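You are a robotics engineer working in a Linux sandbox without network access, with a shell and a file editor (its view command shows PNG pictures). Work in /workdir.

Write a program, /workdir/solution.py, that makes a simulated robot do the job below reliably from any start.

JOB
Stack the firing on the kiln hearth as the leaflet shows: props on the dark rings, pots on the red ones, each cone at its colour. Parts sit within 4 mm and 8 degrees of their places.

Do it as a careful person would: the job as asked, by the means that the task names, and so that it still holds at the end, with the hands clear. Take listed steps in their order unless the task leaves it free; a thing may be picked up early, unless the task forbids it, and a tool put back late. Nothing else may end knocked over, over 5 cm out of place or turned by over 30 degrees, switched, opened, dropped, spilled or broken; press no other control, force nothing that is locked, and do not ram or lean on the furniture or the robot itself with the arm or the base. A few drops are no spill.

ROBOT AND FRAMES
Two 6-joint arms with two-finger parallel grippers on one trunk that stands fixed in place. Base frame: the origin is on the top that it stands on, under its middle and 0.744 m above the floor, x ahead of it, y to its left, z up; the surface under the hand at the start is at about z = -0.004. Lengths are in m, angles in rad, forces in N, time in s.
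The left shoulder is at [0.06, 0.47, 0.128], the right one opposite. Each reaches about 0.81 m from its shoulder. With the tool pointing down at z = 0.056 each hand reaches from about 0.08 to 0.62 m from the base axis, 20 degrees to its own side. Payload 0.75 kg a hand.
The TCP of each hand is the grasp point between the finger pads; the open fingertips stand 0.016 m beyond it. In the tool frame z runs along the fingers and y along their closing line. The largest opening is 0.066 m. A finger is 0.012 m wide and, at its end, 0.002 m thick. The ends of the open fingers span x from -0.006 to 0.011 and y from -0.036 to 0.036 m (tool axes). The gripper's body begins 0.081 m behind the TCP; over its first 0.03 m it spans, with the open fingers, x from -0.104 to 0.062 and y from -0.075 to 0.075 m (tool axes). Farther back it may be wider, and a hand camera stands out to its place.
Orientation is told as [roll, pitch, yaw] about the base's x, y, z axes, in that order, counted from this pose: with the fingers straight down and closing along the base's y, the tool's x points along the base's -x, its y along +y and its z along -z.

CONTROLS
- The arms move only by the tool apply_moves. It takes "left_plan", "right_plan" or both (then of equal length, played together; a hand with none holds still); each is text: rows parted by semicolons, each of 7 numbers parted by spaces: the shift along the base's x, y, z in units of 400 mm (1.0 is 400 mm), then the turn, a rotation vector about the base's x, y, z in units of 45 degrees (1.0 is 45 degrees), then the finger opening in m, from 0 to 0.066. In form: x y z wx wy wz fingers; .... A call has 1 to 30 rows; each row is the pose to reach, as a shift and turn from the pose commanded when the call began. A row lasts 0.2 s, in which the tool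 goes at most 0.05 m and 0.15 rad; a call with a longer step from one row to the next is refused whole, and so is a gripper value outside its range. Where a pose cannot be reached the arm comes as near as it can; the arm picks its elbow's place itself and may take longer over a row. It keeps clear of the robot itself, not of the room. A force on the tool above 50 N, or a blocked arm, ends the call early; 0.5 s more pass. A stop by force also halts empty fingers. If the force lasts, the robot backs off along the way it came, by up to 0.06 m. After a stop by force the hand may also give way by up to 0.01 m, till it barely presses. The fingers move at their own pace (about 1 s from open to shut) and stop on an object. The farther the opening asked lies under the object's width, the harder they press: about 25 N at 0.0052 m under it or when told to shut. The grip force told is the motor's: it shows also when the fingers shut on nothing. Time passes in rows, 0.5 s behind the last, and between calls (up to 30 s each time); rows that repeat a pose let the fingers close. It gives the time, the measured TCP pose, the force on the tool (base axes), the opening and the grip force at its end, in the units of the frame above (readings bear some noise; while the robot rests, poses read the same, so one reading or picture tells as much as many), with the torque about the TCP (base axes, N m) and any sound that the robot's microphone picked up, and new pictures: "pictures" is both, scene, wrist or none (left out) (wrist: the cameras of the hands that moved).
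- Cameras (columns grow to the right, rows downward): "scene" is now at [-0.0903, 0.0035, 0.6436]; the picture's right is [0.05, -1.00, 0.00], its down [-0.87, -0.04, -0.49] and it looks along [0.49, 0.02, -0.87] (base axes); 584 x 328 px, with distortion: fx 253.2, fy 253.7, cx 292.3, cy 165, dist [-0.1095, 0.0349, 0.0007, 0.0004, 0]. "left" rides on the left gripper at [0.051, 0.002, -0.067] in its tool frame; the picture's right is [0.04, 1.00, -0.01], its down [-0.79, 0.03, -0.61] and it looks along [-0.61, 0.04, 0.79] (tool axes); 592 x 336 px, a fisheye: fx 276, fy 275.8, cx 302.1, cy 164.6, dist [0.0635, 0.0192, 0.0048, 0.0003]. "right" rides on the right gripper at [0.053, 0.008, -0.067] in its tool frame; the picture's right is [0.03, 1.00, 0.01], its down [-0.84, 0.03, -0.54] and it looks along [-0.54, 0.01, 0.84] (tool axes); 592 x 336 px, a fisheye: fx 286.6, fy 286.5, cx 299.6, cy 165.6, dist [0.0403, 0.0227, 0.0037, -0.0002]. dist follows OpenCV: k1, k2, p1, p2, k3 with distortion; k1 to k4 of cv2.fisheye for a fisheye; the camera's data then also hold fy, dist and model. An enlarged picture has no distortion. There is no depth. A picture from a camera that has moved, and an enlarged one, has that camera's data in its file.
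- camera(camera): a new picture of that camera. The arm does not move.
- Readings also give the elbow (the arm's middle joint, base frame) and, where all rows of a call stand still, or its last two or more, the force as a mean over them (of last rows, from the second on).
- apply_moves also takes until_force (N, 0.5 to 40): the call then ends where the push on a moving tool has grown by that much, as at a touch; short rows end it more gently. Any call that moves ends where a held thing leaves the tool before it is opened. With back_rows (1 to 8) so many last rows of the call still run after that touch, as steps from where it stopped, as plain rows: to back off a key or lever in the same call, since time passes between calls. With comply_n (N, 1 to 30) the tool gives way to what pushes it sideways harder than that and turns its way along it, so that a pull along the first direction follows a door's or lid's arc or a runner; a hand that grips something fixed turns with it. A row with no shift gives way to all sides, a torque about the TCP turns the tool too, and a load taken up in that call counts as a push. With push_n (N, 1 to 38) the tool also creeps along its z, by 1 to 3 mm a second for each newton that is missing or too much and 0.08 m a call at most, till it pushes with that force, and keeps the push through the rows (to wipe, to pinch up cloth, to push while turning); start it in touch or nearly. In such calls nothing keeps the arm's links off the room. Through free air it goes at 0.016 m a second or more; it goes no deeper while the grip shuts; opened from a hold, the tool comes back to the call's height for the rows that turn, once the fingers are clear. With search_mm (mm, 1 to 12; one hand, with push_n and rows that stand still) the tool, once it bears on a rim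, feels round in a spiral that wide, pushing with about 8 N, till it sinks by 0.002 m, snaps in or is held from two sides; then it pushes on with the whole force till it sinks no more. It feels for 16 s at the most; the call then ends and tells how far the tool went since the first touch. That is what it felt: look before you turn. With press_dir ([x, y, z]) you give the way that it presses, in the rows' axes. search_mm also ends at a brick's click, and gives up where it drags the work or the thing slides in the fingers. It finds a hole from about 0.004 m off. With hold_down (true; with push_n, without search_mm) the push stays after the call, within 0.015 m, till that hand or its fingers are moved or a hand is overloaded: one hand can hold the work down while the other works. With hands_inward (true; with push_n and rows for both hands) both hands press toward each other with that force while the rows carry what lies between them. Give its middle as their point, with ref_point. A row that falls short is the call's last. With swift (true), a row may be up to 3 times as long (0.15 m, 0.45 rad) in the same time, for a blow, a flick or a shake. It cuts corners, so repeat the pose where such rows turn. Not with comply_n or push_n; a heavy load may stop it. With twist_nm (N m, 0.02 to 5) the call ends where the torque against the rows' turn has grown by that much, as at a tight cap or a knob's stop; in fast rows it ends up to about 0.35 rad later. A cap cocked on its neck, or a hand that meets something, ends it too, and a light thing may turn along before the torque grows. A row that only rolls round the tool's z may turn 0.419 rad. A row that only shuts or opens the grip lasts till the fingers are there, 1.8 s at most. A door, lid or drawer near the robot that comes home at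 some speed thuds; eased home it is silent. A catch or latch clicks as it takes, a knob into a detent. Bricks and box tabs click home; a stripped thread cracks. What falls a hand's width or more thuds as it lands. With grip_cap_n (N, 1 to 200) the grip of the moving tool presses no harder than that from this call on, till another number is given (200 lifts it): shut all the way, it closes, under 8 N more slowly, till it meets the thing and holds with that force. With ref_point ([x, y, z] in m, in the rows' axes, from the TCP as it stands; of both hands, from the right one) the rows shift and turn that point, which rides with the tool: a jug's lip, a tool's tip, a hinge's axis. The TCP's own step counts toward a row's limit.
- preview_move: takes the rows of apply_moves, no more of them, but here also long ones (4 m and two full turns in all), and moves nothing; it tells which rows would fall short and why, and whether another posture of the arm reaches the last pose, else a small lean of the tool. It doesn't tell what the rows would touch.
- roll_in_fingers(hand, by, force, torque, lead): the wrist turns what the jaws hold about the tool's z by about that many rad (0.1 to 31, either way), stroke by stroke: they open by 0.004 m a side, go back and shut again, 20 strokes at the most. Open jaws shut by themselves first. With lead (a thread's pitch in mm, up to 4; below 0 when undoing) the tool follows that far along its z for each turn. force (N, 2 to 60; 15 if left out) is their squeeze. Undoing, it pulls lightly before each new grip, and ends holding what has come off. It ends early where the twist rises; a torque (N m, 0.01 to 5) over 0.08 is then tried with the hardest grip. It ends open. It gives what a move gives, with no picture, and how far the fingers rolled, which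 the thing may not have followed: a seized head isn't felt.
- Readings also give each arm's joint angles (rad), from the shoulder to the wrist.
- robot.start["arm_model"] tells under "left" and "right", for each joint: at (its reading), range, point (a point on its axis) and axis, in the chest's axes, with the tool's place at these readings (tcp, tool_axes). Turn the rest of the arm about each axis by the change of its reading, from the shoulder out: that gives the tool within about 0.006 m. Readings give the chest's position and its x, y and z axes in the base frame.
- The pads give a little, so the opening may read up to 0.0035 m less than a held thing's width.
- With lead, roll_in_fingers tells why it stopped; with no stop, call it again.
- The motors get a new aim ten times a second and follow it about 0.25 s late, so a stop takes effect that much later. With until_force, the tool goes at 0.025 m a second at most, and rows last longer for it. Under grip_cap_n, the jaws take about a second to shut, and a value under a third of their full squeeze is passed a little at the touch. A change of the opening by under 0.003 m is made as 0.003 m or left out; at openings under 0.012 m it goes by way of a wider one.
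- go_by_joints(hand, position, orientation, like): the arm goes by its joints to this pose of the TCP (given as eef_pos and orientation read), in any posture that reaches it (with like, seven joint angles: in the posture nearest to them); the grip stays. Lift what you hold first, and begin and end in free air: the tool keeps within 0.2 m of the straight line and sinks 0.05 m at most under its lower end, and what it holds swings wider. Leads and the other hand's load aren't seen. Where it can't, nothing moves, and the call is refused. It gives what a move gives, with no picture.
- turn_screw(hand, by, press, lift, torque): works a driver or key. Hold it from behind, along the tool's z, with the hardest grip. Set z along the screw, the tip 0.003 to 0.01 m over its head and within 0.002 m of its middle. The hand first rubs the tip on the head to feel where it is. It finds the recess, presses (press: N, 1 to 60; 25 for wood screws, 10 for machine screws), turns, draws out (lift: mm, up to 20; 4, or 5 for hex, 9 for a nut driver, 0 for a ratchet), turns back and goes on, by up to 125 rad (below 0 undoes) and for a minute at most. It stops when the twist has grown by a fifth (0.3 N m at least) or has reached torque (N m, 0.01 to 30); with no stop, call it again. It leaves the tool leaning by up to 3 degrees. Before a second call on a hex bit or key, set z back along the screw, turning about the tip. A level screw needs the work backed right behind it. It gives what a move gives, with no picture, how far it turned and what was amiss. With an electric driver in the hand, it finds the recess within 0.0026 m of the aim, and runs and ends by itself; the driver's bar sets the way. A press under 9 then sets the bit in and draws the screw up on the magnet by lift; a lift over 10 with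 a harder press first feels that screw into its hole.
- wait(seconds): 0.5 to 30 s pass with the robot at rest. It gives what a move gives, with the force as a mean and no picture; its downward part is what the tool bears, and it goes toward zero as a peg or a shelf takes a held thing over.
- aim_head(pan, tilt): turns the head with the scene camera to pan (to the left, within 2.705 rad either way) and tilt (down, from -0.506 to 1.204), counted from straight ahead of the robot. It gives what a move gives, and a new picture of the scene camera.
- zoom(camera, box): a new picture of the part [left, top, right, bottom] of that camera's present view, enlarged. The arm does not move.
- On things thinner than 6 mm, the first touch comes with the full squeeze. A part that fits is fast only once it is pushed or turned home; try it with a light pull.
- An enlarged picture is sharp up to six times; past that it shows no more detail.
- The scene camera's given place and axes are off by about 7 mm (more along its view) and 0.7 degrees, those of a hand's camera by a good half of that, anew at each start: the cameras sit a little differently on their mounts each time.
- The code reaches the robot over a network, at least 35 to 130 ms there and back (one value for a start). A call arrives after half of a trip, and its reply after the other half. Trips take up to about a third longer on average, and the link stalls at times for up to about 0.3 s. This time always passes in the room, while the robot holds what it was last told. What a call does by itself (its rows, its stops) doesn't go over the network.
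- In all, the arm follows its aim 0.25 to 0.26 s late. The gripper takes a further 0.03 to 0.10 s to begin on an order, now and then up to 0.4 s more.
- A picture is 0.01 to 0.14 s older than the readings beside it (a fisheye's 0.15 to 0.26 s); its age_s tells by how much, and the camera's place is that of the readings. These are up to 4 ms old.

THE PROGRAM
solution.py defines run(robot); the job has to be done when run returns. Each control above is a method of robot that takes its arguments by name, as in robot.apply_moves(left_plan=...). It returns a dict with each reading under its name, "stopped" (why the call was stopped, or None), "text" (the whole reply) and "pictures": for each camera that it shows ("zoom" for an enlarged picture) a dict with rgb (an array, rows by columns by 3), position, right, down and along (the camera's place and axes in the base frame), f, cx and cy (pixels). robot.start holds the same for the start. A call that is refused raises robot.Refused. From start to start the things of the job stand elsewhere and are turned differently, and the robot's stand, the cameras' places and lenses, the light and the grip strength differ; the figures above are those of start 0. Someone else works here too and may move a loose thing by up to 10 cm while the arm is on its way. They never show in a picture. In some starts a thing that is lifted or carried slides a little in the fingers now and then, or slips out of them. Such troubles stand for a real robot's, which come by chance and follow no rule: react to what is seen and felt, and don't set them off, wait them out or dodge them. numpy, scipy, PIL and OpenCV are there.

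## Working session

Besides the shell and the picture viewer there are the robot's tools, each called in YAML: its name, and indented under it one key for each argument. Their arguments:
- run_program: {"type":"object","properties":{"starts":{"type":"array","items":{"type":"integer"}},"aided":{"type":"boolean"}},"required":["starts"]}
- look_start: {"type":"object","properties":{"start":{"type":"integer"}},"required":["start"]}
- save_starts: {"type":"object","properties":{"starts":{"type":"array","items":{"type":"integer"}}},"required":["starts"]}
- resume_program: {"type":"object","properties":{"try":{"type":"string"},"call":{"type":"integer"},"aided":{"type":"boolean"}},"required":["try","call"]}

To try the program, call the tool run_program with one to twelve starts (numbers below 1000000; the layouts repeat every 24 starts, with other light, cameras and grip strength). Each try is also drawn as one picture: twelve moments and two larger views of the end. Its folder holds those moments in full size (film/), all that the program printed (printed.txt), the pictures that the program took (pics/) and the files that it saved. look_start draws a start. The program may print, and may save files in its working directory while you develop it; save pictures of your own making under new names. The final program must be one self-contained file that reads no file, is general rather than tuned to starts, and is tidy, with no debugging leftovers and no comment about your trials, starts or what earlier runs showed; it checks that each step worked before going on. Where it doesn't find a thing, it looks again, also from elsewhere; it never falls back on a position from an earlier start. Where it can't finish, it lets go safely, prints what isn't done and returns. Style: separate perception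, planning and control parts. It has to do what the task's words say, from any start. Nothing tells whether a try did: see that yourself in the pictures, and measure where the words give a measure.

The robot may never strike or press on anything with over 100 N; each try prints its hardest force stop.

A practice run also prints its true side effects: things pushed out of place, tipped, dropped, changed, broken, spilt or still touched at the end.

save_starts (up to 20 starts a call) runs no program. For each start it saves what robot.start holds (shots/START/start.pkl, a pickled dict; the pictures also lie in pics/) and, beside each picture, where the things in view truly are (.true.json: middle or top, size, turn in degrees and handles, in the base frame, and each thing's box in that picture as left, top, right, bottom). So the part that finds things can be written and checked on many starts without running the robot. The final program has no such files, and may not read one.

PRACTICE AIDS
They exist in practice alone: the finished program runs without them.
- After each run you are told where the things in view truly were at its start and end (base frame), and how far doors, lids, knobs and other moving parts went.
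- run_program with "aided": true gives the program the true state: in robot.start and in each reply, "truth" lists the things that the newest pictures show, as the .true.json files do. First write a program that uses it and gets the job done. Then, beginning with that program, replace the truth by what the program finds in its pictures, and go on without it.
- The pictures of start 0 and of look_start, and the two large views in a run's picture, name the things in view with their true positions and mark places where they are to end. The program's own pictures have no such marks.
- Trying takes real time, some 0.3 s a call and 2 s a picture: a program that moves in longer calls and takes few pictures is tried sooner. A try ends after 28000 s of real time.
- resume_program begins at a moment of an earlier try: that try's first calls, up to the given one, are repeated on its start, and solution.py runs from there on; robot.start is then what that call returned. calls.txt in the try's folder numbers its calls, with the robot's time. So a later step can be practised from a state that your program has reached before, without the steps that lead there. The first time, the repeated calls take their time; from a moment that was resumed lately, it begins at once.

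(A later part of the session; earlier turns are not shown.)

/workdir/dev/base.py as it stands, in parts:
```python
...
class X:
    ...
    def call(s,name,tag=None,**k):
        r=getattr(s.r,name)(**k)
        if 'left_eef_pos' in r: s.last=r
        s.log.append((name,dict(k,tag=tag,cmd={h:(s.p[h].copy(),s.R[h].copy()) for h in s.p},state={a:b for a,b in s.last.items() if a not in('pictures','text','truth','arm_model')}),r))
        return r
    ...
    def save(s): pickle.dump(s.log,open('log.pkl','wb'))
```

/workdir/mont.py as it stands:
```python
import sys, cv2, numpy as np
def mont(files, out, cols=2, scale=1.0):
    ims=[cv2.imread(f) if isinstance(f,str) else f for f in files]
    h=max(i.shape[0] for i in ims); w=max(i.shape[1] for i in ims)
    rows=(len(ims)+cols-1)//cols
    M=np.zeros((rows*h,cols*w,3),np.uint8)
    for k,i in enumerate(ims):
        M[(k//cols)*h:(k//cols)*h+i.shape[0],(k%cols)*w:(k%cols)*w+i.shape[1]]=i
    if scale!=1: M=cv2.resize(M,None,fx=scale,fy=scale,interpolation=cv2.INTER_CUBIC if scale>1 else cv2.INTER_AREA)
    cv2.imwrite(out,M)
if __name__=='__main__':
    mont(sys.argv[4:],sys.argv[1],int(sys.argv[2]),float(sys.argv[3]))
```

```bash
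cd /workdir; cat runs/004*/printed.txt | cut -c1-900; ls runs/004*/pics
```

```text
(array([-3.5, -5.9, -0.8]), array([-0.46,  0.4 ,  0.12]))
wait (array([-3.4, -5.3,  0.1]), array([-0.29,  0.29,  0.12]))
wait (array([-3.4, -5.3,  0.1]), array([-0.29,  0.29,  0.12]))
wait (array([-3.4, -5.3,  0.1]), array([-0.29,  0.29,  0.12]))
0 1 7.8 [0.3768, -0.0054, 0.1492] [-4.2 -5.4 -0.8] [-0.4   0.29  0.17] [-1.5, -1.4, 0.4] [0.972, 0.99, 0.0, 0.222, 0.002, 1.939, 0.969]
0 1 8.6 [0.377, -0.0051, 0.1494] [-5.  -5.1 -0.6] [-0.29  0.23  0.17] [-0.9, -1.9, 0.2] [0.972, 0.99, 0.0, 0.22, 0.002, 1.939, 0.969]
0 1 9.3 [0.3771, -0.0049, 0.1493] [-5.9 -4.9 -0.7] [-0.17  0.23  0.17] [-0.3, -1.1, 1.2] [0.972, 0.991, 0.0, 0.215, 0.002, 1.941, 0.969]
0 1 10.1 [0.3774, -0.005, 0.1483] [-6.6 -5.  -1.7] [-0.29  0.23  0.17] [-1.3, -1.8, 0.6] [0.972, 0.995, 0.0, 0.215, 0.002, 1.941, 0.969]
0 1 10.9 [0.3782, -0.0059, 0.1485] [-6.8 -5.9 -1.5] [-0.4   0.29  0.06] [-0.9, -1.5, 0.9] [0.97, 0.995, 0.0, 0.213, 0.002, 1.943, 0.967]
0 1 11.7 [0.3782, -0.0059, 0.1485] [-7.8 -5.9 -1.5] [-0.4   0.29  0.06] [-1.1, -1.6, 1.3] [0.97, 0.995, 0.0, 0.213, 0.002, 1.943, 0.967]
0 -1 12.4 [0.3782, -0.0059, 0.1485] [-6.8 -5.9 -1.5] [-0.4   0.29  0.06] [-0.8, 0.1, 0.8] [0.97, 0.997, 0.0, 0.208, 0.002, 1.944, 0.967]
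0 -1 13.2 [0.3781, -0.0061, 0.148] [-5.9 -6.1 -2. ] [-0.52  0.29  0.06] [0.5, -0.2, 0.7] [0.97, 0.998, 0.0, 0.209, 0.002, 1.946, 0.967]
0 -1 14.3 [0.3777, -0.0065, 0.1268] [ -5.3  -6.5 -23.2] [-2.12  1.49  0.08] [6.2, 7.9, -0.1] [0.97, 0.97, 0.0, 0.337, 0.002, 1.878, 0.967]
0 -1 15.0 [0.3766, -0.0069, 0.1275] [ -5.4  -6.9 -22.5] [-2.12  1.37  0.08] [2.1, 2.6, -2.2] [0.97, 0.955, 0.0, 0.367, 0.002, 1.864, 0.967]
0 -1 15.8 [0.3761, -0.0072, 0.1279] [ -4.9  -7.2 -22.1] [-2.01  1.37  0.08] [7.6, 12.2, 1.3] [0.972, 0.942, 0.0, 0.386, 0.002, 1.855, 0.969]
0 -1 16.6 [0.3752, -0.0066, 0.1281] [ -4.8  -6.6 -21.9] [-2.01  1.37  0.08] [8.3, 11.6, 0.6] [0.974, 0.942, 0.0, 0.387, 0.002, 1.854, 0.97]
0 -1 17.3 [0.3752, -0.0066, 0.1281] [ -3.8  -6.6 -21.9] [-2.01  1.37  0.08] [7.9, 10.7, 1.9] [0.974, 0.942, 0.0, 0.387, 0.002, 1.854, 0.97]
0 -1 18.2 [0.3724, -0.0072, 0.1281] [ -5.6  -7.2 -21.9] [-2.12  1.37  0.08] [7.9, 12.6, 2.4] [0.977, 0.913, 0.0, 0.445, 0.002, 1.827, 0.974]
0 3 19.0 [0.3733, -0.0062, 0.1373] [ -7.7  -6.2 -12.7] [-1.2   0.8   0.07] [-3.9, -5.4, -3.5] [0.976, 0.913, 0.0, 0.415, 0.002, 1.841, 0.974]
0 3 19.8 [0.3768, -0.0071, 0.1453] [-7.2 -7.1 -4.7] [-0.4   0.29  0.06] [-6.3, -9.5, -2.4] [0.97, 0.915, 0.0, 0.384, 0.002, 1.854, 0.969]
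0 -3 20.5 [0.3762, -0.0079, 0.1396] [ -4.8  -7.9 -10.4] [-1.03  0.69  0.01] [4.0, 5.7, 2.9] [0.97, 0.913, 0.0, 0.407, 0.002, 1.845, 0.969]
0 -3 21.3 [0.3734, -0.008, 0.1264] [ -4.6  -8.  -23.6] [-2.01  1.43  0.08] [9.3, 13.7, 2.8] [0.974, 0.909, 0.0, 0.459, 0.002, 1.819, 0.97]
1 1 22.1 [0.3737, -0.0075, 0.1286] [ -4.3  -8.5 -21.4] [-1.78  1.2   0.08] [-0.9, -3.1, -3.1] [0.974, 0.908, 0.0, 0.454, 0.002, 1.819, 0.972]
1 1 22.9 [0.3738, -0.0073, 0.1301] [ -4.2  -9.3 -19.9] [-1.72  1.2   0.08] [-1.5, -3.2, -3.6] [0.974, 0.908, 0.0, 0.447, 0.002, 1.822, 0.972]
1 1 23.7 [0.373, -0.0055, 0.1398] [ -5.   -8.5 -10.2] [-0.92  0.57  0.18] [-4.3, -6.5, -2.8] [0.977, 0.909, 0.0, 0.412, 0.002, 1.84, 0.974]
1 1 24.4 [0.3732, -0.0043, 0.1476] [-4.8 -8.3 -2.4] [-0.17  0.23  0.17] [-5.8, -10.0, -2.6] [0.979, 0.915, 0.0, 0.374, 0.002, 1.859, 0.976]
1 1 25.2 [0.3733, -0.0035, 0.1474] [-4.7 -8.5 -2.6] [-0.29  0.23  0.17] [-5.3, -9.2, -2.0] [0.979, 0.932, 0.0, 0.342, 0.002, 1.874, 0.976]
1 1 26.0 [0.3727, -0.0026, 0.1475] [-5.3 -8.6 -2.5] [-0.17  0.23  0.17] [-4.7, -8.9, -3.2] [0.981, 0.937, 0.0, 0.33, 0.002, 1.88, 0.977]
1 -1 26.8 [0.3727, -0.0026, 0.1475] [-5.3 -7.6 -2.5] [-0.17  0.23  0.17] [-5.9, -7.7, -1.6] [0.981, 0.937, 0.0, 0.33, 0.002, 1.88, 0.977]
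1 -1 27.6 [0.3726, -0.0028, 0.1475] [-5.4 -6.8 -2.5] [-0.29  0.23  0.17] [-3.6, -5.9, -2.0] [0.981, 0.937, 0.0, 0.33, 0.002, 1.881, 0.977]
1 -1 28.4 [0.3714, -0.0041, 0.1338] [ -6.6  -7.1 -16.2] [-1.61  1.09  0.13] [5.8, 8.2, 1.5] [0.981, 0.935, 0.0, 0.382, 0.002, 1.859, 0.977]
1 -1 29.1 [0.3717, -0.0041, 0.1313] [ -6.3  -6.1 -18.7] [-1.72  1.2   0.13] [6.5, 11.1, 2.2] [0.981, 0.935, 0.0, 0.391, 0.002, 1.854, 0.977]
1 -1 29.9 [0.3709, -0.0052, 0.1281] [ -7.1  -6.2 -21.9] [-2.12  1.37  0.08] [8.0, 12.3, 1.1] [0.981, 0.927, 0.0, 0.419, 0.002, 1.84, 0.977]
1 -1 30.7 [0.3711, -0.0058, 0.1279] [ -6.9  -5.8 -22.1] [-2.12  1.37  0.08] [8.6, 12.2, 2.7] [0.981, 0.918, 0.0, 0.435, 0.002, 1.833, 0.977]
1 -1 31.4 [0.3711, -0.0066, 0.1281] [ -6.9  -5.6 -21.9] [-2.12  1.37  0.08] [8.6, 13.0, 2.8] [0.979, 0.911, 0.0, 0.449, 0.002, 1.826, 0.977]
1 -1 32.2 [0.3711, -0.0066, 0.1281] [ -6.9  -4.6 -21.9] [-2.12  1.37  0.08] [8.7, 13.5, 2.1] [0.979, 0.911, 0.0, 0.449, 0.002, 1.826, 0.977]
1 3 33.1 [0.3724, -0.0053, 0.1382] [ -5.6  -6.3 -11.8] [-1.09  0.8   0.06] [-2.7, -6.5, -3.0] [0.979, 0.913, 0.0, 0.41, 0.002, 1.843, 0.977]
1 3 33.9 [0.373, -0.0024, 0.1484] [-5.  -6.4 -1.6] [-0.17  0.23  0.06] [-4.3, -6.2, -1.1] [0.981, 0.958, 0.0, 0.286, 0.002, 1.902, 0.977]
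1 -3 34.6 [0.3721, -0.0039, 0.1272] [ -5.9  -4.9 -22.8] [-2.12  1.49  0.08] [7.5, 10.9, 0.8] [0.981, 0.953, 0.0, 0.37, 0.002, 1.864, 0.977]
1 -3 35.4 [0.3712, -0.0066, 0.1285] [ -6.8  -4.6 -21.5] [-2.01  1.43  0.08] [8.5, 12.8, 2.5] [0.979, 0.911, 0.0, 0.449, 0.002, 1.827, 0.977]
2 1 36.2 [0.3712, -0.0067, 0.1282] [ -6.8  -4.7 -22.8] [-2.12  1.43  0.08] [9.6, 13.9, 2.7] [0.979, 0.911, 0.0, 0.45, 0.002, 1.826, 0.977]
2 1 36.9 [0.3716, -0.0069, 0.1286] [ -6.4  -4.9 -23.4] [-2.01  1.37  0.08] [5.4, 9.0, -0.2] [0.977, 0.909, 0.0, 0.449, 0.002, 1.826, 0.976]
2 1 37.7 [0.3716, -0.007, 0.1287] [ -6.4  -5.  -24.3] [-2.01  1.37  0.08] [6.4, 9.2, -0.3] [0.977, 0.909, 0.0, 0.449, 0.002, 1.826, 0.976]
2 1 38.5 [0.3714, -0.0075, 0.1313] [ -6.6  -5.5 -22.7] [-2.01  1.37  0.08] [-1.3, -1.8, -3.5] [0.977, 0.909, 0.0, 0.44, 0.002, 1.834, 0.976]
2 1 39.3 [0.3718, -0.0074, 0.1347] [ -6.2  -5.4 -20.3] [-1.78  1.2   0.08] [2.2, 4.2, -0.6] [0.977, 0.911, 0.0, 0.428, 0.002, 1.841, 0.976]
2 1 40.0 [0.3719, -0.0076, 0.1368] [ -6.1  -5.6 -19.2] [-1.72  1.09  0.07] [-2.5, -2.6, -3.4] [0.977, 0.911, 0.0, 0.419, 0.002, 1.847, 0.976]
2 -1 40.8 [0.3719, -0.0076, 0.1369] [ -6.1  -5.6 -18.1] [-1.61  1.09  0.07] [-2.1, -3.6, -3.5] [0.977, 0.911, 0.0, 0.419, 0.002, 1.847, 0.976]
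2 -1 41.6 [0.3721, -0.0073, 0.1383] [ -5.9  -5.3 -15.7] [-1.49  1.03  0.07] [4.4, 7.4, 0.4] [0.977, 0.911, 0.0, 0.415, 0.002, 1.848, 0.976]
2 -1 42.3 [0.3713, -0.0086, 0.132] [ -6.7  -6.6 -21. ] [-2.12  1.37  0.08] [8.6, 13.5, 2.4] [0.977, 0.902, 0.0, 0.45, 0.002, 1.831, 0.976]
2 -1 43.1 [0.3717, -0.0081, 0.1304] [ -6.3  -6.1 -21.6] [-2.01  1.43  0.08] [9.4, 12.8, 2.2] [0.977, 0.902, 0.0, 0.459, 0.002, 1.824, 0.976]
2 -1 43.9 [0.3717, -0.0081, 0.1304] [ -6.3  -6.1 -20.6] [-2.01  1.43  0.08] [8.4, 13.1, 3.1] [0.977, 0.902, 0.0, 0.459, 0.002, 1.824, 0.976]
2 -1 44.6 [0.3717, -0.0079, 0.1285] [ -6.3  -5.9 -21.5] [-2.01  1.43  0.08] [8.2, 13.5, 2.6] [0.977, 0.902, 0.0, 0.466, 0.002, 1.817, 0.976]
2 -1 45.4 [0.3719, -0.0076, 0.1282] [ -6.1  -5.6 -20.8] [-1.89  1.31  0.08] [8.9, 12.3, 2.8] [0.977, 0.902, 0.0, 0.466, 0.002, 1.815, 0.976]
2 -1 46.2 [0.372, -0.0083, 0.1262] [ -6.   -6.3 -21.8] [-2.12  1.37 -0.03] [7.4, 12.7, 2.2] [0.976, 0.895, 0.0, 0.487, 0.002, 1.805, 0.974]
2 3 46.9 [0.3722, -0.0083, 0.1301] [ -5.8  -6.3 -20.9] [-1.89  1.32 -0.04] [-1.6, -1.9, -4.2] [0.976, 0.895, 0.0, 0.473, 0.002, 1.813, 0.974]
2 3 47.7 [0.3721, -0.0086, 0.1364] [ -5.9  -6.6 -17.6] [-1.61  1.09  0.07] [-2.2, -3.3, -2.9] [0.976, 0.895, 0.0, 0.45, 0.002, 1.831, 0.974]
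2 -3 48.5 [0.3724, -0.0082, 0.1365] [ -5.6  -6.2 -14.5] [-1.49  0.97  0.07] [5.8, 9.6, 2.2] [0.976, 0.895, 0.0, 0.45, 0.002, 1.827, 0.974]
2 -3 49.3 [0.3723, -0.0081, 0.1284] [ -5.7  -6.1 -19.6] [-1.89  1.32 -0.04] [8.4, 13.4, 2.1] [0.976, 0.894, 0.0, 0.48, 0.002, 1.808, 0.974]
26.293577194213867
[{'name': 'short prop', 'centre': [0.198, 0.061, 0.02], 'size': [0.025, 0.025, 0.049], 'yaw': 98.0, 'tilt': 0, 'foot_top_z': [-0.004, 0.044]}, {'name': 'short prop', 'centre': [0.236, 0.036, 0.02], 'size': [0.025, 0.025, 0.049], 'yaw': -59.0, 'tilt': 0, 'foot_top_z': [-0.004, 0.044]}, {'name': 'short prop', 'centre': [0.118, 0.022, 0.02], 'size': [0.025, 0.025, 0.049], 'yaw': -133.0, 'tilt': 0, 'foot_top_z': [-0.004, 0.044]}, {'name': 'tall prop', 'centre': [0.442, -0.166, 0.028], 'size': [0.025, 0.025, 0.064], 'yaw': -154.0, 'tilt': 0, 'foot_top_z': [-0.004, 0.06]}, {'name': 'tall prop', 'centre': [0.474, -0.128, 0.028], 'size': [0.025, 0.025, 0.064], 'yaw': -32.0, 'tilt': 0, 'foot_top_z': [-0.004, 0.06]}, {'name': 'tall prop', 'centre': [0.099, -0.026, 0.028], 'size': [0.025, 0.025, 0.064], 'yaw': -21.0, 'tilt': 0, 'foot_top_z': [-0.004, 0.06]}, {'name': 'beige kiln shelf', 'centre': [
[{'name': 'short prop', 'centre': [0.198, 0.061, 0.02], 'size': [0.025, 0.025, 0.049], 'yaw': 98.0, 'tilt': 0, 'foot_top_z': [-0.004, 0.044]}, {'name': 'short prop', 'centre': [0.236, 0.036, 0.02], 'size': [0.025, 0.025, 0.049], 'yaw': -59.0, 'tilt': 0, 'foot_top_z': [-0.004, 0.044]}, {'name': 'short prop', 'centre': [0.118, 0.022, 0.02], 'size': [0.025, 0.025, 0.049], 'yaw': -133.0, 'tilt': 0, 'foot_top_z': [-0.004, 0.044]}, {'name': 'tall prop', 'centre': [0.442, -0.166, 0.028], 'size': [0.025, 0.025, 0.064], 'yaw': -154.0, 'tilt': 0, 'foot_top_z': [-0.004, 0.06]}, {'name': 'tall prop', 'centre':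 [0.474, -0.128, 0.028], 'size': [0.025, 0.025, 0.064], 'yaw': -32.0, 'tilt': 0, 'foot_top_z': [-0.004, 0.06]}, {'name': 'tall prop', 'centre': [0.099, -0.026, 0.028], 'size': [0.025, 0.025, 0.064], 'yaw': -21.0, 'tilt': 0, 'foot_top_z': [-0.004, 0.06]}, {'name': 'beige kiln shelf', 'centre': [
[{'name': 'short prop', 'centre': [0.198, 0.061, 0.02], 'size': [0.025, 0.025, 0.049], 'yaw': 98.0, 'tilt': 0, 'foot_top_z': [-0.004, 0.044]}, {'name': 'short prop', 'centre': [0.236, 0.036, 0.02], 'size': [0.025, 0.025, 0.049], 'yaw': -59.0, 'tilt': 0, 'foot_top_z': [-0.004, 0.044]}, {'name': 'short prop', 'centre': [0.118, 0.022, 0.02], 'size': [0.025, 0.025, 0.049], 'yaw': -133.0, 'tilt': 0, 'foot_top_z': [-0.004, 0.044]}, {'name': 'tall prop', 'centre': [0.442, -0.166, 0.028], 'size': [0.025, 0.025, 0.064], 'yaw': -154.0, 'tilt': 0, 'foot_top_z': [-0.004, 0.06]}, {'name': 'tall prop', 'centre': [0.474, -0.128, 0.028], 'size': [0.025, 0.025, 0.064], 'yaw': -32.0, 'tilt': 0, 'foot_top_z': [-0.004, 0.06]}, {'name': 'tall prop', 'centre': [0.099, -0.026, 0.028], 'size': [0.025, 0.025, 0.064], 'yaw': -21.0, 'tilt': 0, 'foot_top_z': [-0.004, 0.06]}, {'name': 'beige kiln shelf', 'centre': [
[{'name': 'short prop', 'centre': [0.198, 0.061, 0.02], 'size': [0.025, 0.025, 0.049], 'yaw': 98.0, 'tilt': 0, 'foot_top_z': [-0.004, 0.044]}, {'name': 'short prop', 'centre': [0.236, 0.036, 0.02], 'size': [0.025, 0.025, 0.049], 'yaw': -59.0, 'tilt': 0, 'foot_top_z': [-0.004, 0.044]}, {'name': 'short prop', 'centre': [0.118, 0.022, 0.02], 'size': [0.025, 0.025, 0.049], 'yaw': -133.0, 'tilt': 0, 'foot_top_z': [-0.004, 0.044]}, {'name': 'tall prop', 'centre': [0.442, -0.166, 0.028], 'size': [0.025, 0.025, 0.064], 'yaw': -154.0, 'tilt': 0, 'foot_top_z': [-0.004, 0.06]}, {'name': 'tall prop', 'centre':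 [0.474, -0.128, 0.028], 'size': [0.025, 0.025, 0.064], 'yaw': -32.0, 'tilt': 0, 'foot_top_z': [-0.004, 0.06]}, {'name': 'tall prop', 'centre': [0.099, -0.026, 0.028], 'size': [0.025, 0.025, 0.064], 'yaw': -21.0, 'tilt': 0, 'foot_top_z': [-0.004, 0.06]}, {'name': 'beige kiln shelf', 'centre': [
31.437435626983643
000_left.json
000_left.png
000_right.json
000_right.png
000_scene.json
000_scene.png
068_right.json
068_right.png
070_zoom.json
070_zoom.png
071_right.json
071_right.png
072_zoom.json
072_zoom.png
```

```bash
cd /workdir; p=runs/004_start0/pics; python3 mont.py pics/m.png 2 1.4 $p/068_right.png $p/070_zoom.png $p/071_right.png $p/072_zoom.png; cat > dev/kin.py <<'EOF'
import numpy as np
from scipy.spatial.transform import Rotation as Rot
R0=np.diag([-1.,1.,-1.])
def Rof(rpy): return Rot.from_euler('xyz',rpy).as_matrix()@R0
def fk_model(m,q,chest=(0,0,0.128)):
    R=np.eye(3); t=np.zeros(3)
    for i in range(7):
        a=np.array(m['axis'][i]); 
        if not a.any(): continue
        a/=np.linalg.norm(a); p=np.array(m['point'][i])
        Ri=Rot.from_rotvec(a*(q[i]-m['at'][i])).as_matrix()
        t=t+R@(p-Ri@p); R=R@Ri
    return R@np.array(m['tcp'])+t+chest, R@np.array(m['tool_axes']).T
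EOF
python3 - <<'EOF'
import sys; sys.path.insert(0,'/workdir/dev')
from kin import *
import pickle
np.set_printoptions(precision=4,suppress=True,linewidth=170)
log=pickle.load(open('/workdir/runs/004_start0/log.pkl','rb'))
m=log[0][2]['arm_model']
for n,k,r in log[::8]+log[-4:]:
    if 'right_eef_pos' not in r: continue
    p,R=fk_model(m['right'],r['right_joint angles'])
    print((p-r['right_eef_pos'])*1000, np.degrees(Rot.from_matrix(R@Rof(r['right_orientation']).T).as_rotvec()), set(t['name'] for t in r.get('truth',[]))-{'short prop','tall prop','tasting cup','bud vase'})
for s in range(12):
    d=pickle.load(open(f'/workdir/shots/{s}/start.pkl','rb'))
    for h in ('left','right'):
        m=d['arm_model'][h]; P=np.array(m['point']); 
        Rt=Rof(d[h+'_orientation']); c=d['pictures'][h]
        print(s,h,P[1],np.array([np.linalg.norm(P[3]-P[1]),np.linalg.norm(P[5]-P[3]),np.linalg.norm(m['tcp']-P[5])]),d[h+'_eef_pos'],d[h+'_orientation'],Rt.T@(c['position']-d[h+'_eef_pos']),Rt.T@c['along'],c['f'])
    c=d['pictures']['scene']; print('   ',c['position'],c['f'],c['dist'],d['head pan, tilt'],d['chest position'])
EOF
```

```text
[ 0.3328 -0.2953 -0.0102] [-0.052  -0.0197  0.0155] {'salt jar lid', 'beige kiln shelf', 'salt jar', 'grey kiln shelf'}
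[-0.0597 -0.0064  0.5834] [-0.0244 -0.0043 -0.0615] {'salt jar lid', 'beige kiln shelf', 'salt jar', 'grey kiln shelf'}
[-0.3103  0.4822  1.003 ] [0.11   0.0201 0.0165] {'salt jar lid', 'beige kiln shelf', 'salt jar', 'grey kiln shelf'}
[ 0.1243 -0.1081 -0.2879] [-0.0283  0.1223 -0.0394] {'salt jar lid', 'beige kiln shelf', 'salt jar', 'grey kiln shelf'}
[ 0.0309 -0.0606  0.1897] [0.0299 0.0669 0.0265] {'salt jar lid', 'beige kiln shelf', 'salt jar', 'grey kiln shelf'}
[-0.3618  0.1974  0.1303] [0.023  0.018  0.0722] {'salt jar lid', 'beige kiln shelf', 'salt jar', 'grey kiln shelf'}
[ 0.0187  0.1592 -0.0804] [-0.0161  0.1008 -0.0896] {'salt jar lid', 'beige kiln shelf', 'salt jar', 'grey kiln shelf'}
[-0.1116  0.1216 -0.0107] [0.0838 0.0044 0.0719] {'salt jar lid', 'beige kiln shelf', 'salt jar', 'grey kiln shelf'}
[-0.4107 -0.0515 -0.0409] [ 0.0327 -0.0036  0.0123] {'salt jar lid', 'beige kiln shelf', 'salt jar', 'grey kiln shelf'}
[ 0.49   -0.0554  0.4419] [-0.008  -0.0669 -0.0573] {'salt jar lid', 'beige kiln shelf', 'salt jar', 'grey kiln shelf'}
0 left [0.06 0.47 0.  ] [0.3059 0.2999 0.1997] [0.3163, 0.1605, 0.2222] [0.011, 0.009, 0.0] [ 0.0506  0.0015 -0.0667] [-0.6112  0.0356  0.7907] 276.0
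0 right [ 0.06 -0.47  0.  ] [0.3059 0.3    0.1997] [0.3672, -0.1998, 0.222] [-0.005, 0.011, 0.001] [ 0.0524  0.0083 -0.0669] [-0.5419  0.0065  0.8404] 286.6
    [-0.0903  0.0035  0.6436] 253.2 [-0.1095  0.0349  0.0007  0.0004  0.    ] [0.051, 1.059] [-0.0003, -0.0, 0.1279]
1 left [0.06 0.47 0.  ] [0.3059 0.2999 0.1997] [0.3961, 0.4709, 0.2717] [-0.001, 0.01, -0.002] [ 0.0503  0.0025 -0.0708] [-0.5978  0.0475  0.8002] 294.5
1 right [ 0.06 -0.47  0.  ] [0.3059 0.3    0.1998] [0.3347, -0.3152, 0.2751] [-0.007, 0.011, 0.002] [ 0.0482  0.0021 -0.0713] [-0.5084  0.0298  0.8606] 280.8
    [-0.0933  0.0128  0.6418] 289.8 [-0.0854  0.0066 -0.0011 -0.0007  0.    ] [0.188, 1.086] [-0.0, -0.0, 0.1279]
2 left [0.06 0.47 0.  ] [0.3059 0.3    0.1997] [0.3533, 0.0342, 0.2275] [0.004, 0.001, 0.0] [ 0.0555 -0.0007 -0.0688] [-0.6132  0.0688  0.787 ] 285.8
2 right [ 0.06 -0.47  0.  ] [0.3059 0.3001 0.1997] [0.2843, -0.2121, 0.3028] [-0.011, 0.007, 0.0] [ 0.0484  0.0015 -0.0673] [-0.5503 -0.0998  0.8289] 283.3
    [-0.0834  0.0108  0.6516] 211.8 [-0.0965  0.0342  0.0005  0.0014  0.    ] [0.138, 0.951] [0.0001, -0.0001, 0.128]
3 left [0.06 0.47 0.  ] [0.3059 0.3    0.1997] [0.3955, 0.47, 0.2039] [0.003, 0.01, 0.0] [ 0.0474 -0.0074 -0.0706] [-0.6018  0.0872  0.7939] 279.3
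3 right [ 0.06 -0.47  0.  ] [0.3059 0.3    0.1997] [0.2815, -0.356, 0.3208] [-0.005, 0.007, -0.006] [ 0.053  -0.0012 -0.0687] [-0.5978 -0.034   0.801 ] 264.0
    [-0.0948 -0.001   0.6395] 246.9 [-0.0606  0.0152 -0.0007  0.0004  0.    ] [-0.014, 1.121] [-0.0, -0.0001, 0.128]
4 left [0.06 0.47 0.  ] [0.3059 0.3    0.1997] [0.2901, 0.0061, 0.2216] [0.013, 0.005, -0.002] [ 0.0516  0.0002 -0.0709] [-0.5165 -0.0093  0.8562] 269.3
4 right [ 0.06 -0.47  0.  ] [0.3059 0.3    0.1998] [0.3139, -0.2774, 0.3267] [-0.007, 0.009, 0.0] [ 0.0476  0.0001 -0.0721] [-0.5353 -0.0504  0.8432] 298.1
    [-0.0895  0.0014  0.6443] 223.1 [-0.0393  0.0185  0.0008  0.0003  0.    ] [0.019, 1.049] [-0.0002, 0.0001, 0.128]
5 left [0.06 0.47 0.  ] [0.3059 0.3    0.1998] [0.3949, 0.4697, 0.2044] [0.002, 0.009, 0.0] [ 0.047  -0.0049 -0.0696] [-0.5128  0.0855  0.8542] 295.4
5 right [ 0.06 -0.47  0.  ] [0.3059 0.2999 0.1997] [0.3091, -0.3202, 0.3282] [-0.005, 0.007, 0.0] [ 0.0538  0.0022 -0.0693] [-0.6033 -0.0828  0.7932] 260.0
    [-0.0855  0.0058  0.6487] 281.4 [-0.1124  0.0467 -0.0005  0.0009  0.    ] [0.079, 0.99] [-0.0001, 0.0002, 0.1278]
6 left [0.06 0.47 0.  ] [0.3059 0.3    0.1997] [0.3956, 0.4707, 0.2044] [0.002, 0.009, -0.002] [ 0.0553  0.0016 -0.0719] [-0.5709  0.0655  0.8184] 302.0
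6 right [ 0.06 -0.47  0.  ] [0.3059 0.3    0.1998] [0.292, -0.3003, 0.3189] [-0.007, 0.009, 0.002] [ 0.0521  0.0026 -0.0721] [-0.5584 -0.0604  0.8274] 271.9
    [-0.0986  0.0056  0.6366] 218.6 [-0.0367  0.005  -0.0014  0.0001  0.    ] [0.091, 1.166] [-0.0001, -0.0001, 0.1278]
7 left [0.06 0.47 0.  ] [0.3059 0.3    0.1997] [0.2789, 0.0798, 0.2734] [0.01, 0.003, -0.002] [ 0.0481 -0.0042 -0.0722] [-0.5167 -0.0292  0.8557] 293.1
7 right [ 0.06 -0.47  0.  ] [0.3059 0.3    0.1998] [0.2883, -0.2067, 0.3012] [-0.009, 0.007, 0.0] [ 0.0517  0.009  -0.069 ] [-0.5593 -0.0521  0.8273] 271.9
    [-0.089   0.0174  0.6469] 235.9 [-0.0428  0.0206 -0.0006  0.0001  0.    ] [0.243, 1.014] [-0.0, -0.0, 0.1279]
8 left [0.06 0.47 0.  ] [0.3059 0.3    0.1997] [0.3964, 0.4694, 0.278] [0.001, 0.011, 0.0] [ 0.0454 -0.0023 -0.0691] [-0.6222  0.0441  0.7815] 273.7
8 right [ 0.06 -0.47  0.  ] [0.3059 0.3    0.1998] [0.2958, -0.3951, 0.2832] [-0.005, 0.009, 0.0] [ 0.0527  0.0037 -0.069 ] [-0.5742 -0.0167  0.8186] 263.7
    [-0.0899 -0.0011  0.6438] 297.6 [-0.0371 -0.0095  0.0006 -0.0002  0.    ] [-0.016, 1.056] [-0.0, -0.0001, 0.128]
9 left [0.06 0.47 0.  ] [0.3059 0.2999 0.1997] [0.2899, -0.0017, 0.2253] [0.014, 0.007, -0.002] [ 0.0486 -0.007  -0.0689] [-0.6295  0.0323  0.7763] 287.8
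9 right [ 0.06 -0.47  0.  ] [0.3059 0.3    0.1997] [0.3685, -0.308, 0.2282] [-0.007, 0.01, 0.002] [ 0.0449  0.0086 -0.0696] [-0.5361  0.0073  0.8442] 297.4
    [-0.0909  0.0041  0.643 ] 291.8 [-0.0778  0.009  -0.0003  0.0001  0.    ] [0.059, 1.068] [-0.0001, -0.0, 0.1279]
10 left [0.06 0.47 0.  ] [0.3059 0.3    0.1998] [0.3966, 0.4697, 0.2891] [0.002, 0.011, 0.0] [ 0.0481 -0.0006 -0.0676] [-0.6159  0.0532  0.7861] 263.7
10 right [ 0.06 -0.47  0.  ] [0.3059 0.2999 0.1997] [0.3521, -0.3452, 0.2932] [-0.003, 0.008, 0.002] [ 0.0442  0.0096 -0.0684] [-0.5839 -0.0548  0.81  ] 280.3
    [-0.0898  0.0168  0.646 ] 253.6 [-0.0694  0.0065 -0.0009 -0.0006  0.    ] [0.236, 1.026] [0.0001, -0.0, 0.128]
11 left [0.06 0.47 0.  ] [0.3059 0.3    0.1997] [0.395, 0.4696, 0.2039] [0.002, 0.01, -0.005] [ 0.0519 -0.0073 -0.0694] [-0.5266 -0.0299  0.8497] 290.6
11 right [ 0.06 -0.47  0.  ] [0.3059 0.3    0.1997] [0.287, -0.3049, 0.3322] [-0.007, 0.007, 0.0] [ 0.0474 -0.0017 -0.0671] [-0.5948  0.0337  0.8031] 274.5
    [-0.0937 -0.0002  0.6396] 231.9 [-0.05    0.0112 -0.0006  0.0016  0.    ] [-0.003, 1.11] [-0.0001, -0.0001, 0.128]
```

View /workdir/pics/m.png

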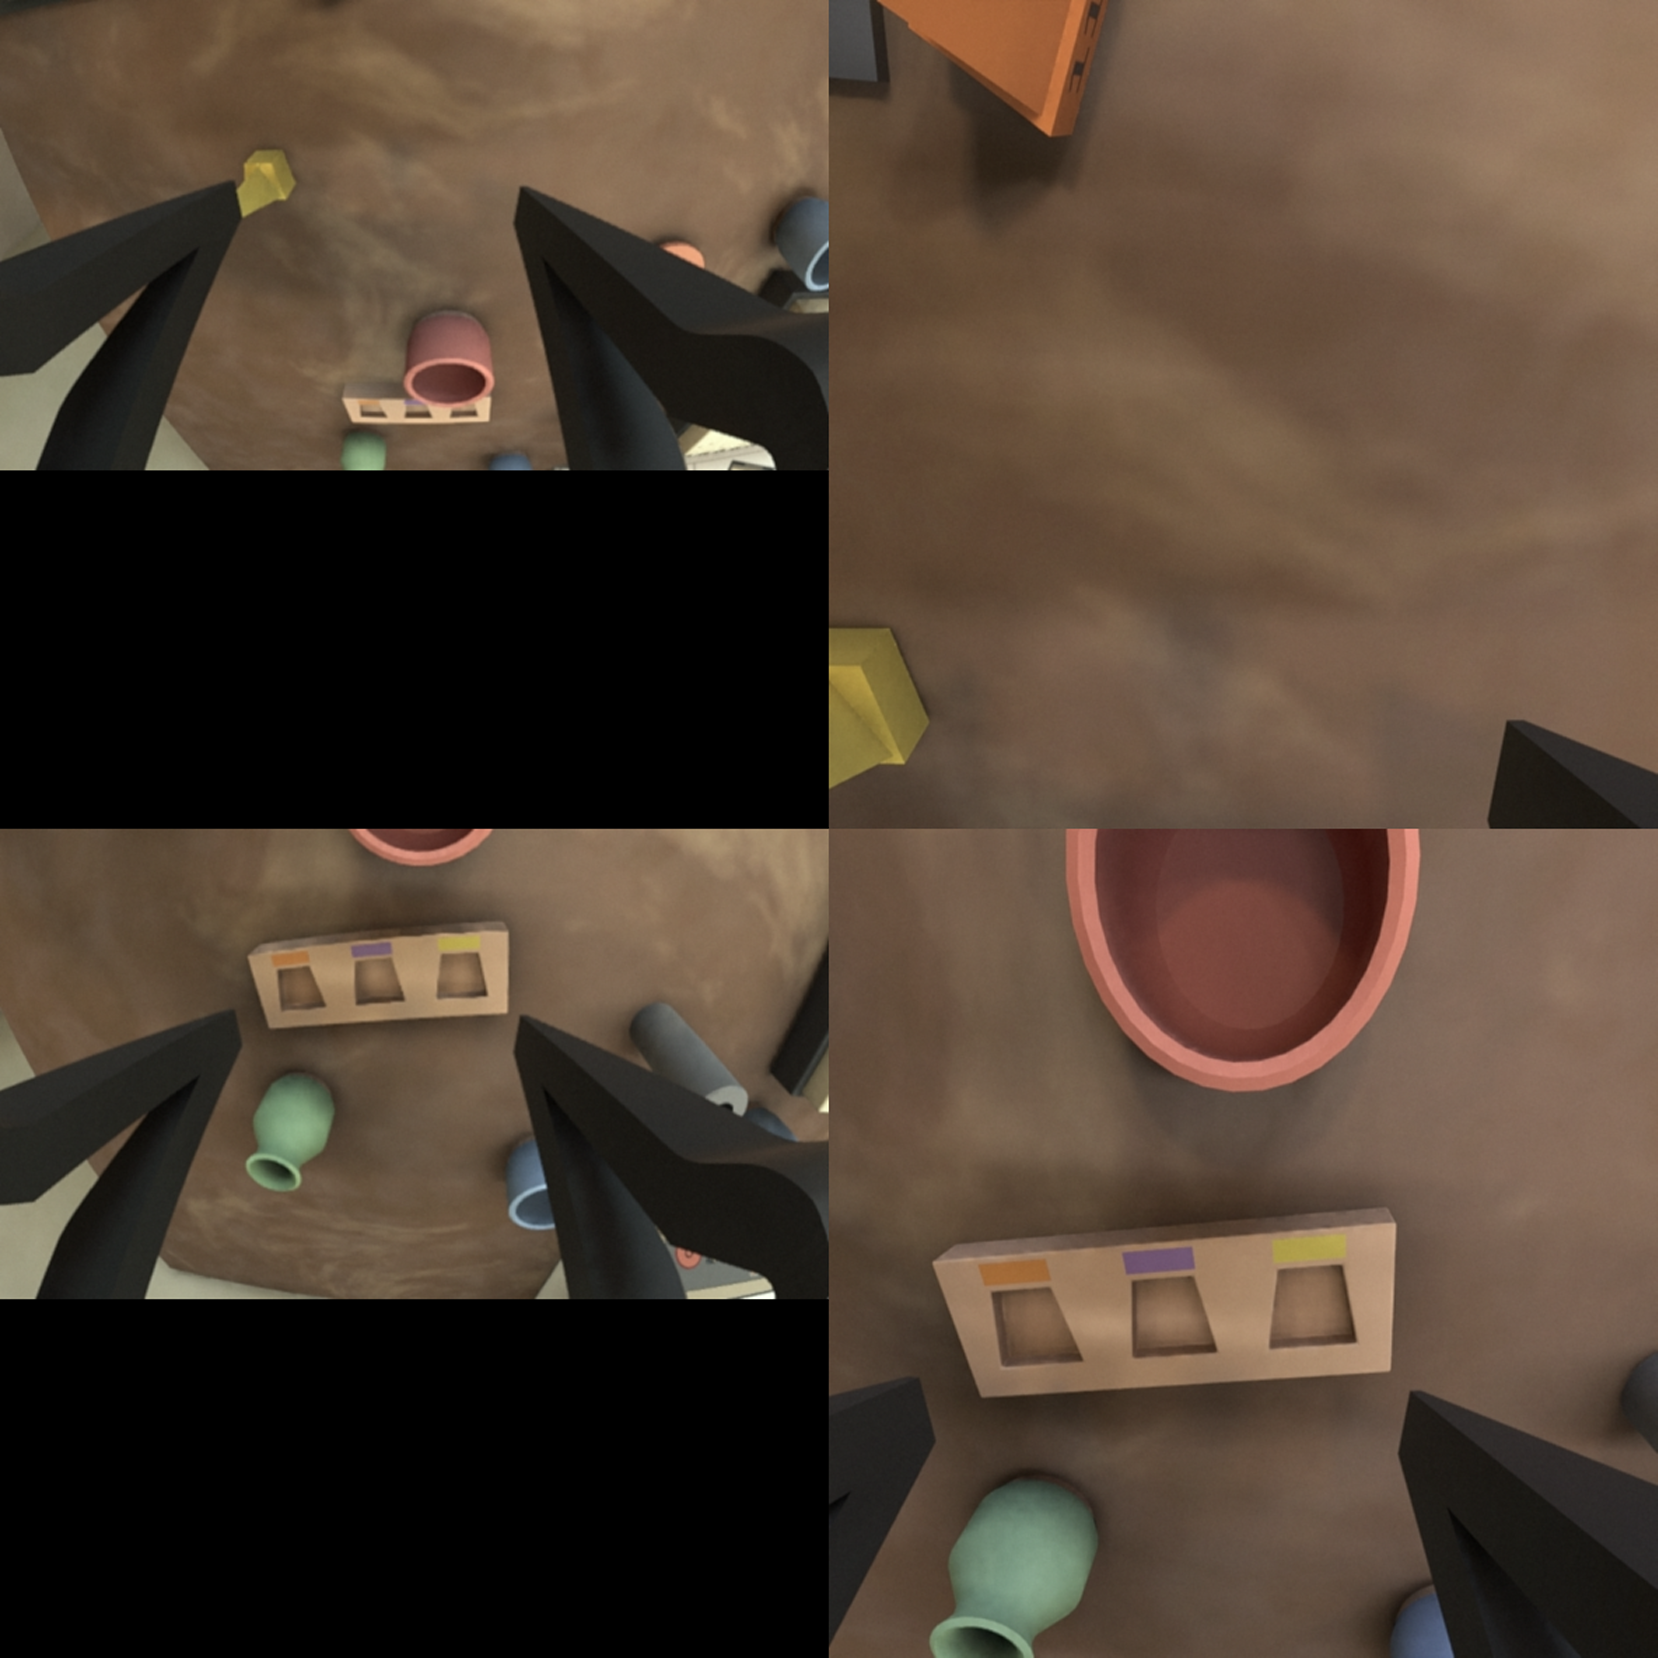

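```bash
cd /workdir; cat runs/004_start0/pics/07[02]_zoom.json; cat >> dev/base.py <<'EOF'
SH={'left':np.array([0.06,0.47,0.128]),'right':np.array([0.06,-0.47,0.128])}
SG={'left':np.array([-1,1,1,-1,1,-1.]),'right':np.ones(6)}
def Rz(a): c,s=np.cos(a),np.sin(a); return np.array([[c,-s,0],[s,c,0],[0,0,1]])
def Ry(a): c,s=np.cos(a),np.sin(a); return np.array([[c,0,s],[0,1,0],[-s,0,c]])
UP=np.array([0.05955,0,0.3]); L1=np.linalg.norm(UP); A1=np.arctan2(UP[0],UP[2]); L2=0.3; L3=0.1997
def fk(h,q):
    R=Rz(q[0])@Ry(q[1]); p=SH[h]+R@UP; R=R@Ry(q[2]); p=p+R[:,2]*L2
    R=R@Rz(q[3])@Ry(q[4])@Rz(q[5]); return p+R[:,2]*L3,R
def ik(h,p,R):
    w=p-R[:,2]*L3-SH[h]; d=np.linalg.norm(w); r=np.hypot(w[0],w[1])
    if d>L1+L2-0.004: return None
    q0=np.arctan2(w[1],w[0]); b=np.arccos((d*d-L1*L1-L2*L2)/(2*L1*L2))
    a=np.arctan2(r,w[2])-np.arctan2(L2*np.sin(b),L1+L2*np.cos(b))
    q1=a-A1; q2=b+A1; M=(Rz(q0)@Ry(q1+q2)).T@R
    return np.array([q0,q1,q2,np.arctan2(M[1,2],M[0,2]),np.arccos(M[2,2]),np.arctan2(M[2,1],-M[2,0])])
def qof(r,h): return np.delete(r[h+'_joint angles'],2)*SG[h]
def tool(yaw,lean): return Rz(yaw)@Ry(np.pi-lean)
def go2(s,tg,step=0.04,hold=0,tag=None,nmin=1,**k):
    D={h:(tg[h][0]-s.p[h],Rot.from_matrix(tg[h][1]@s.R[h].T).as_rotvec()) for h in tg}
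    n=int(max([nmin]+[max(np.ceil(np.linalg.norm(d)/step),np.ceil(np.linalg.norm(w)/0.14)) for d,w in D.values()]))
    for h,(d,w) in D.items():
        rows=[np.r_[d*min(i+1,n)/n/0.4,w*min(i+1,n)/n/(np.pi/4),s.o[h]] for i in range(n+hold)]
        s.p[h],s.R[h]=np.array(tg[h][0],float),tg[h][1]
        k[h+'_plan']=';'.join(' '.join('%.6f'%v for v in r) for r in rows)
    return s.call('apply_moves',tag=tag,**k)
EOF
cat dev/base.py > solution.py; cat >> solution.py <<'EOF'
def run(robot):
    x=X(robot); rng=np.random.default_rng(1)
    for k in range(10):
        base={}
        for h in('left','right'):
            while True:
                az=rng.uniform(-0.1,0.5)*(1 if h=='right' else -1); lean=rng.choice([0,0,0.4]); r=0.22+0.33*k/9+0.2*np.sin(lean)
                p=SH[h]*[1,1,0]+[r*np.cos(az),r*np.sin(az),0.16]
                q=ik(h,p,tool(az+rng.uniform(-1,1),lean))
                if q is not None and abs(p[1])>0.33-max(0,0.42-p[0])*3: break
            base[h]=q
        go2(x,{h:fk(h,base[h]) for h in base},hold=2)
        for i in range(12):
            amp=0.04 if i<8 else 0.012
            r=go2(x,{h:fk(h,base[h]+rng.uniform(-amp,amp,6)) for h in base},hold=0 if i%4==3 else 2)
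            if i%4==3: x.call('wait',seconds=1.0)
            if r['stopped']: print(r['stopped'])
    x.save()
EOF
```

```text
{"position": [0.1602, -0.3203, 0.1606], "right": [-0.0327, 0.9993, -0.0182], "down": [0.8443, 0.0374, 0.5345], "along": [0.5348, 0.0021, -0.845], "f": 737.3, "cx": 294.6, "cy": 600.2, "age_s": 0.19}{"position": [0.3694, -0.2806, 0.1584], "right": [-0.0322, 0.9994, -0.0104], "down": [0.8417, 0.0327, 0.539], "along": [0.5391, 0.0086, -0.8422], "f": 467.7, "cx": 294.9, "cy": 455.6, "age_s": 0.174}
```

run_program:
  starts: [0,1,3]

```text
start 0: the program ran to its end; ended at 203 s after 160 calls; force stops 0; side effects: none; picture: runs/005_start0/film.png
truly, at the start (base frame, m): short prop middle [0.198, 0.061, 0.02], turned 98.0 degrees; short prop middle [0.236, 0.036, 0.02], turned -59.0 degrees; short prop middle [0.118, 0.022, 0.02], turned -133.0 degrees; tall prop middle [0.442, -0.166, 0.028], turned -154.0 degrees; tall prop middle [0.474, -0.128, 0.028], turned -32.0 degrees; tall prop middle [0.099, -0.026, 0.028], turned -21.0 degrees; beige kiln shelf middle [0.278, 0.381, 0.014], turned -83.0 degrees; grey kiln shelf middle [0.434, 0.373, 0.014], turned -83.0 degrees; tasting cup middle [0.503, -0.066, 0.015], turned 156.0 degrees; tasting cup middle [0.534, -0.202, 0.015], turned 167.0 degrees; tasting cup middle [0.068, -0.137, 0.015], turned 74.0 degrees; tasting cup middle [0.25, -0.086, 0.015], turned 20.0 degrees; bud vase middle [0.157, 0.332, 0.023], turned -69.0 degrees; bud vase middle [0.503, -0.336, 0.023], turned -155.0 degrees; salt jar middle [0.355, -0.283, 0.014], turned 102.0 degrees; salt jar lid middle [0.294, -0.169, 0.009], turned 72.0 degrees
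truly, at the end (base frame, m): short prop middle [0.198, 0.061, 0.02], turned 98.0 degrees; short prop middle [0.236, 0.036, 0.02], turned -59.0 degrees; short prop middle [0.118, 0.022, 0.02], turned -133.0 degrees; tall prop middle [0.442, -0.166, 0.028], turned -154.0 degrees; tall prop middle [0.474, -0.128, 0.028], turned -32.0 degrees; tall prop middle [0.099, -0.026, 0.028], turned -21.0 degrees; beige kiln shelf middle [0.278, 0.381, 0.014], turned -83.0 degrees; grey kiln shelf middle [0.434, 0.373, 0.014], turned -83.0 degrees; tasting cup middle [0.503, -0.066, 0.015], turned 156.0 degrees; tasting cup middle [0.534, -0.202, 0.015], turned 167.0 degrees; tasting cup middle [0.068, -0.137, 0.015], turned 74.0 degrees; tasting cup middle [0.25, -0.086, 0.015], turned 20.0 degrees; bud vase middle [0.157, 0.332, 0.023], turned -69.0 degrees; bud vase middle [0.503, -0.336, 0.023], turned -155.0 degrees; salt jar middle [0.355, -0.283, 0.014], turned 102.0 degrees; salt jar lid middle [0.294, -0.169, 0.009], turned 72.0 degrees

start 1: the program ran to its end; ended at 208 s after 160 calls; force stops 0; side effects: none; picture: runs/005_start1/film.png
truly, at the start (base frame, m): short prop middle [0.163, -0.06, 0.017], turned -41.0 degrees; short prop middle [0.169, 0.047, 0.017], turned -108.0 degrees; short prop middle [0.139, 0.166, 0.017], turned -28.0 degrees; tall prop middle [0.083, 0.029, 0.026], turned 152.0 degrees; tall prop middle [0.196, 0.093, 0.026], turned -48.0 degrees; tall prop middle [0.17, -0.13, 0.026], turned -74.0 degrees; beige kiln shelf middle [0.262, 0.384, 0.009], turned -100.0 degrees; grey kiln shelf middle [0.422, 0.336, 0.009], turned -95.0 degrees; tasting cup middle [0.157, -0.198, 0.012], turned -59.0 degrees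; tasting cup middle [0.163, -0.279, 0.012], turned 70.0 degrees; tasting cup middle [0.51, -0.384, 0.012], turned -108.0 degrees; tasting cup middle [0.332, -0.432, 0.012], turned 69.0 degrees; bud vase middle [0.305, -0.185, 0.021], turned 26.0 degrees; bud vase middle [0.571, -0.274, 0.021], turned 130.0 degrees; salt jar middle [-0.026, -0.195, 0.011], turned -30.0 degrees; salt jar lid middle [0.385, -0.244, 0.005], turned 172.0 degrees
truly, at the end (base frame, m): short prop middle [0.163, -0.06, 0.017], turned -41.0 degrees; short prop middle [0.169, 0.047, 0.017], turned -108.0 degrees; short prop middle [0.139, 0.166, 0.017], turned -28.0 degrees; tall prop middle [0.083, 0.029, 0.026], turned 152.0 degrees; tall prop middle [0.196, 0.093, 0.026], turned -48.0 degrees; tall prop middle [0.17, -0.13, 0.026], turned -74.0 degrees; beige kiln shelf middle [0.262, 0.384, 0.009], turned -100.0 degrees; grey kiln shelf middle [0.422, 0.336, 0.009], turned -95.0 degrees; tasting cup middle [0.157, -0.198, 0.012], turned -59.0 degrees; tasting cup middle [0.163, -0.279, 0.012], turned 70.0 degrees; tasting cup middle [0.51, -0.384, 0.012], turned -108.0 degrees; tasting cup middle [0.332, -0.432, 0.012], turned 69.0 degrees; bud vase middle [0.305, -0.185, 0.021], turned 26.0 degrees; bud vase middle [0.571, -0.274, 0.021], turned 130.0 degrees; salt jar middle [-0.026, -0.195, 0.011], turned -30.0 degrees; salt jar lid middle [0.385, -0.244, 0.005], turned 172.0 degrees

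start 3: the program ran to its end; ended at 203 s after 160 calls; force stops 0; side effects: none; picture: runs/005_start3/film.png
truly, at the start (base frame, m): short prop middle [0.128, -0.113, 0.015], turned 52.0 degrees; short prop middle [0.193, 0.076, 0.015], turned -155.0 degrees; short prop middle [0.167, -0.031, 0.015], turned -67.0 degrees; tall prop middle [0.243, -0.05, 0.022], turned -127.0 degrees; tall prop middle [0.141, 0.101, 0.022], turned 117.0 degrees; tall prop middle [0.26, -0.198, 0.022], turned -124.0 degrees; beige kiln shelf middle [0.245, 0.298, 0.007], turned -90.0 degrees; grey kiln shelf middle [0.424, 0.276, 0.006], turned -101.0 degrees; tasting cup middle [0.413, -0.205, 0.011], turned 0.0 degrees; tasting cup middle [0.112, -0.332, 0.011], turned 71.0 degrees; tasting cup middle [0.417, -0.269, 0.011], turned -15.0 degrees; tasting cup middle [0.298, -0.435, 0.011], turned -119.0 degrees; bud vase middle [0.502, -0.304, 0.018], turned -90.0 degrees; bud vase middle [0.254, 0.01, 0.018], turned -1.0 degrees; salt jar middle [0.309, -0.273, 0.01], turned -95.0 degrees; salt jar lid middle [0.502, -0.181, 0.004], turned 60.0 degrees
truly, at the end (base frame, m): short prop middle [0.128, -0.113, 0.015], turned 52.0 degrees; short prop middle [0.193, 0.076, 0.015], turned -155.0 degrees; short prop middle [0.167, -0.031, 0.015], turned -67.0 degrees; tall prop middle [0.243, -0.05, 0.022], turned -127.0 degrees; tall prop middle [0.141, 0.101, 0.022], turned 117.0 degrees; tall prop middle [0.26, -0.198, 0.022], turned -124.0 degrees; beige kiln shelf middle [0.245, 0.298, 0.007], turned -90.0 degrees; grey kiln shelf middle [0.424, 0.276, 0.006], turned -101.0 degrees; tasting cup middle [0.413, -0.205, 0.011], turned 0.0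 degrees; tasting cup middle [0.112, -0.332, 0.011], turned 71.0 degrees; tasting cup middle [0.417, -0.269, 0.011], turned -15.0 degrees; tasting cup middle [0.298, -0.435, 0.011], turned -119.0 degrees; bud vase middle [0.502, -0.304, 0.018], turned -90.0 degrees; bud vase middle [0.254, 0.01, 0.018], turned -1.0 degrees; salt jar middle [0.309, -0.273, 0.01], turned -95.0 degrees; salt jar lid middle [0.502, -0.181, 0.004], turned 60.0 degrees
```

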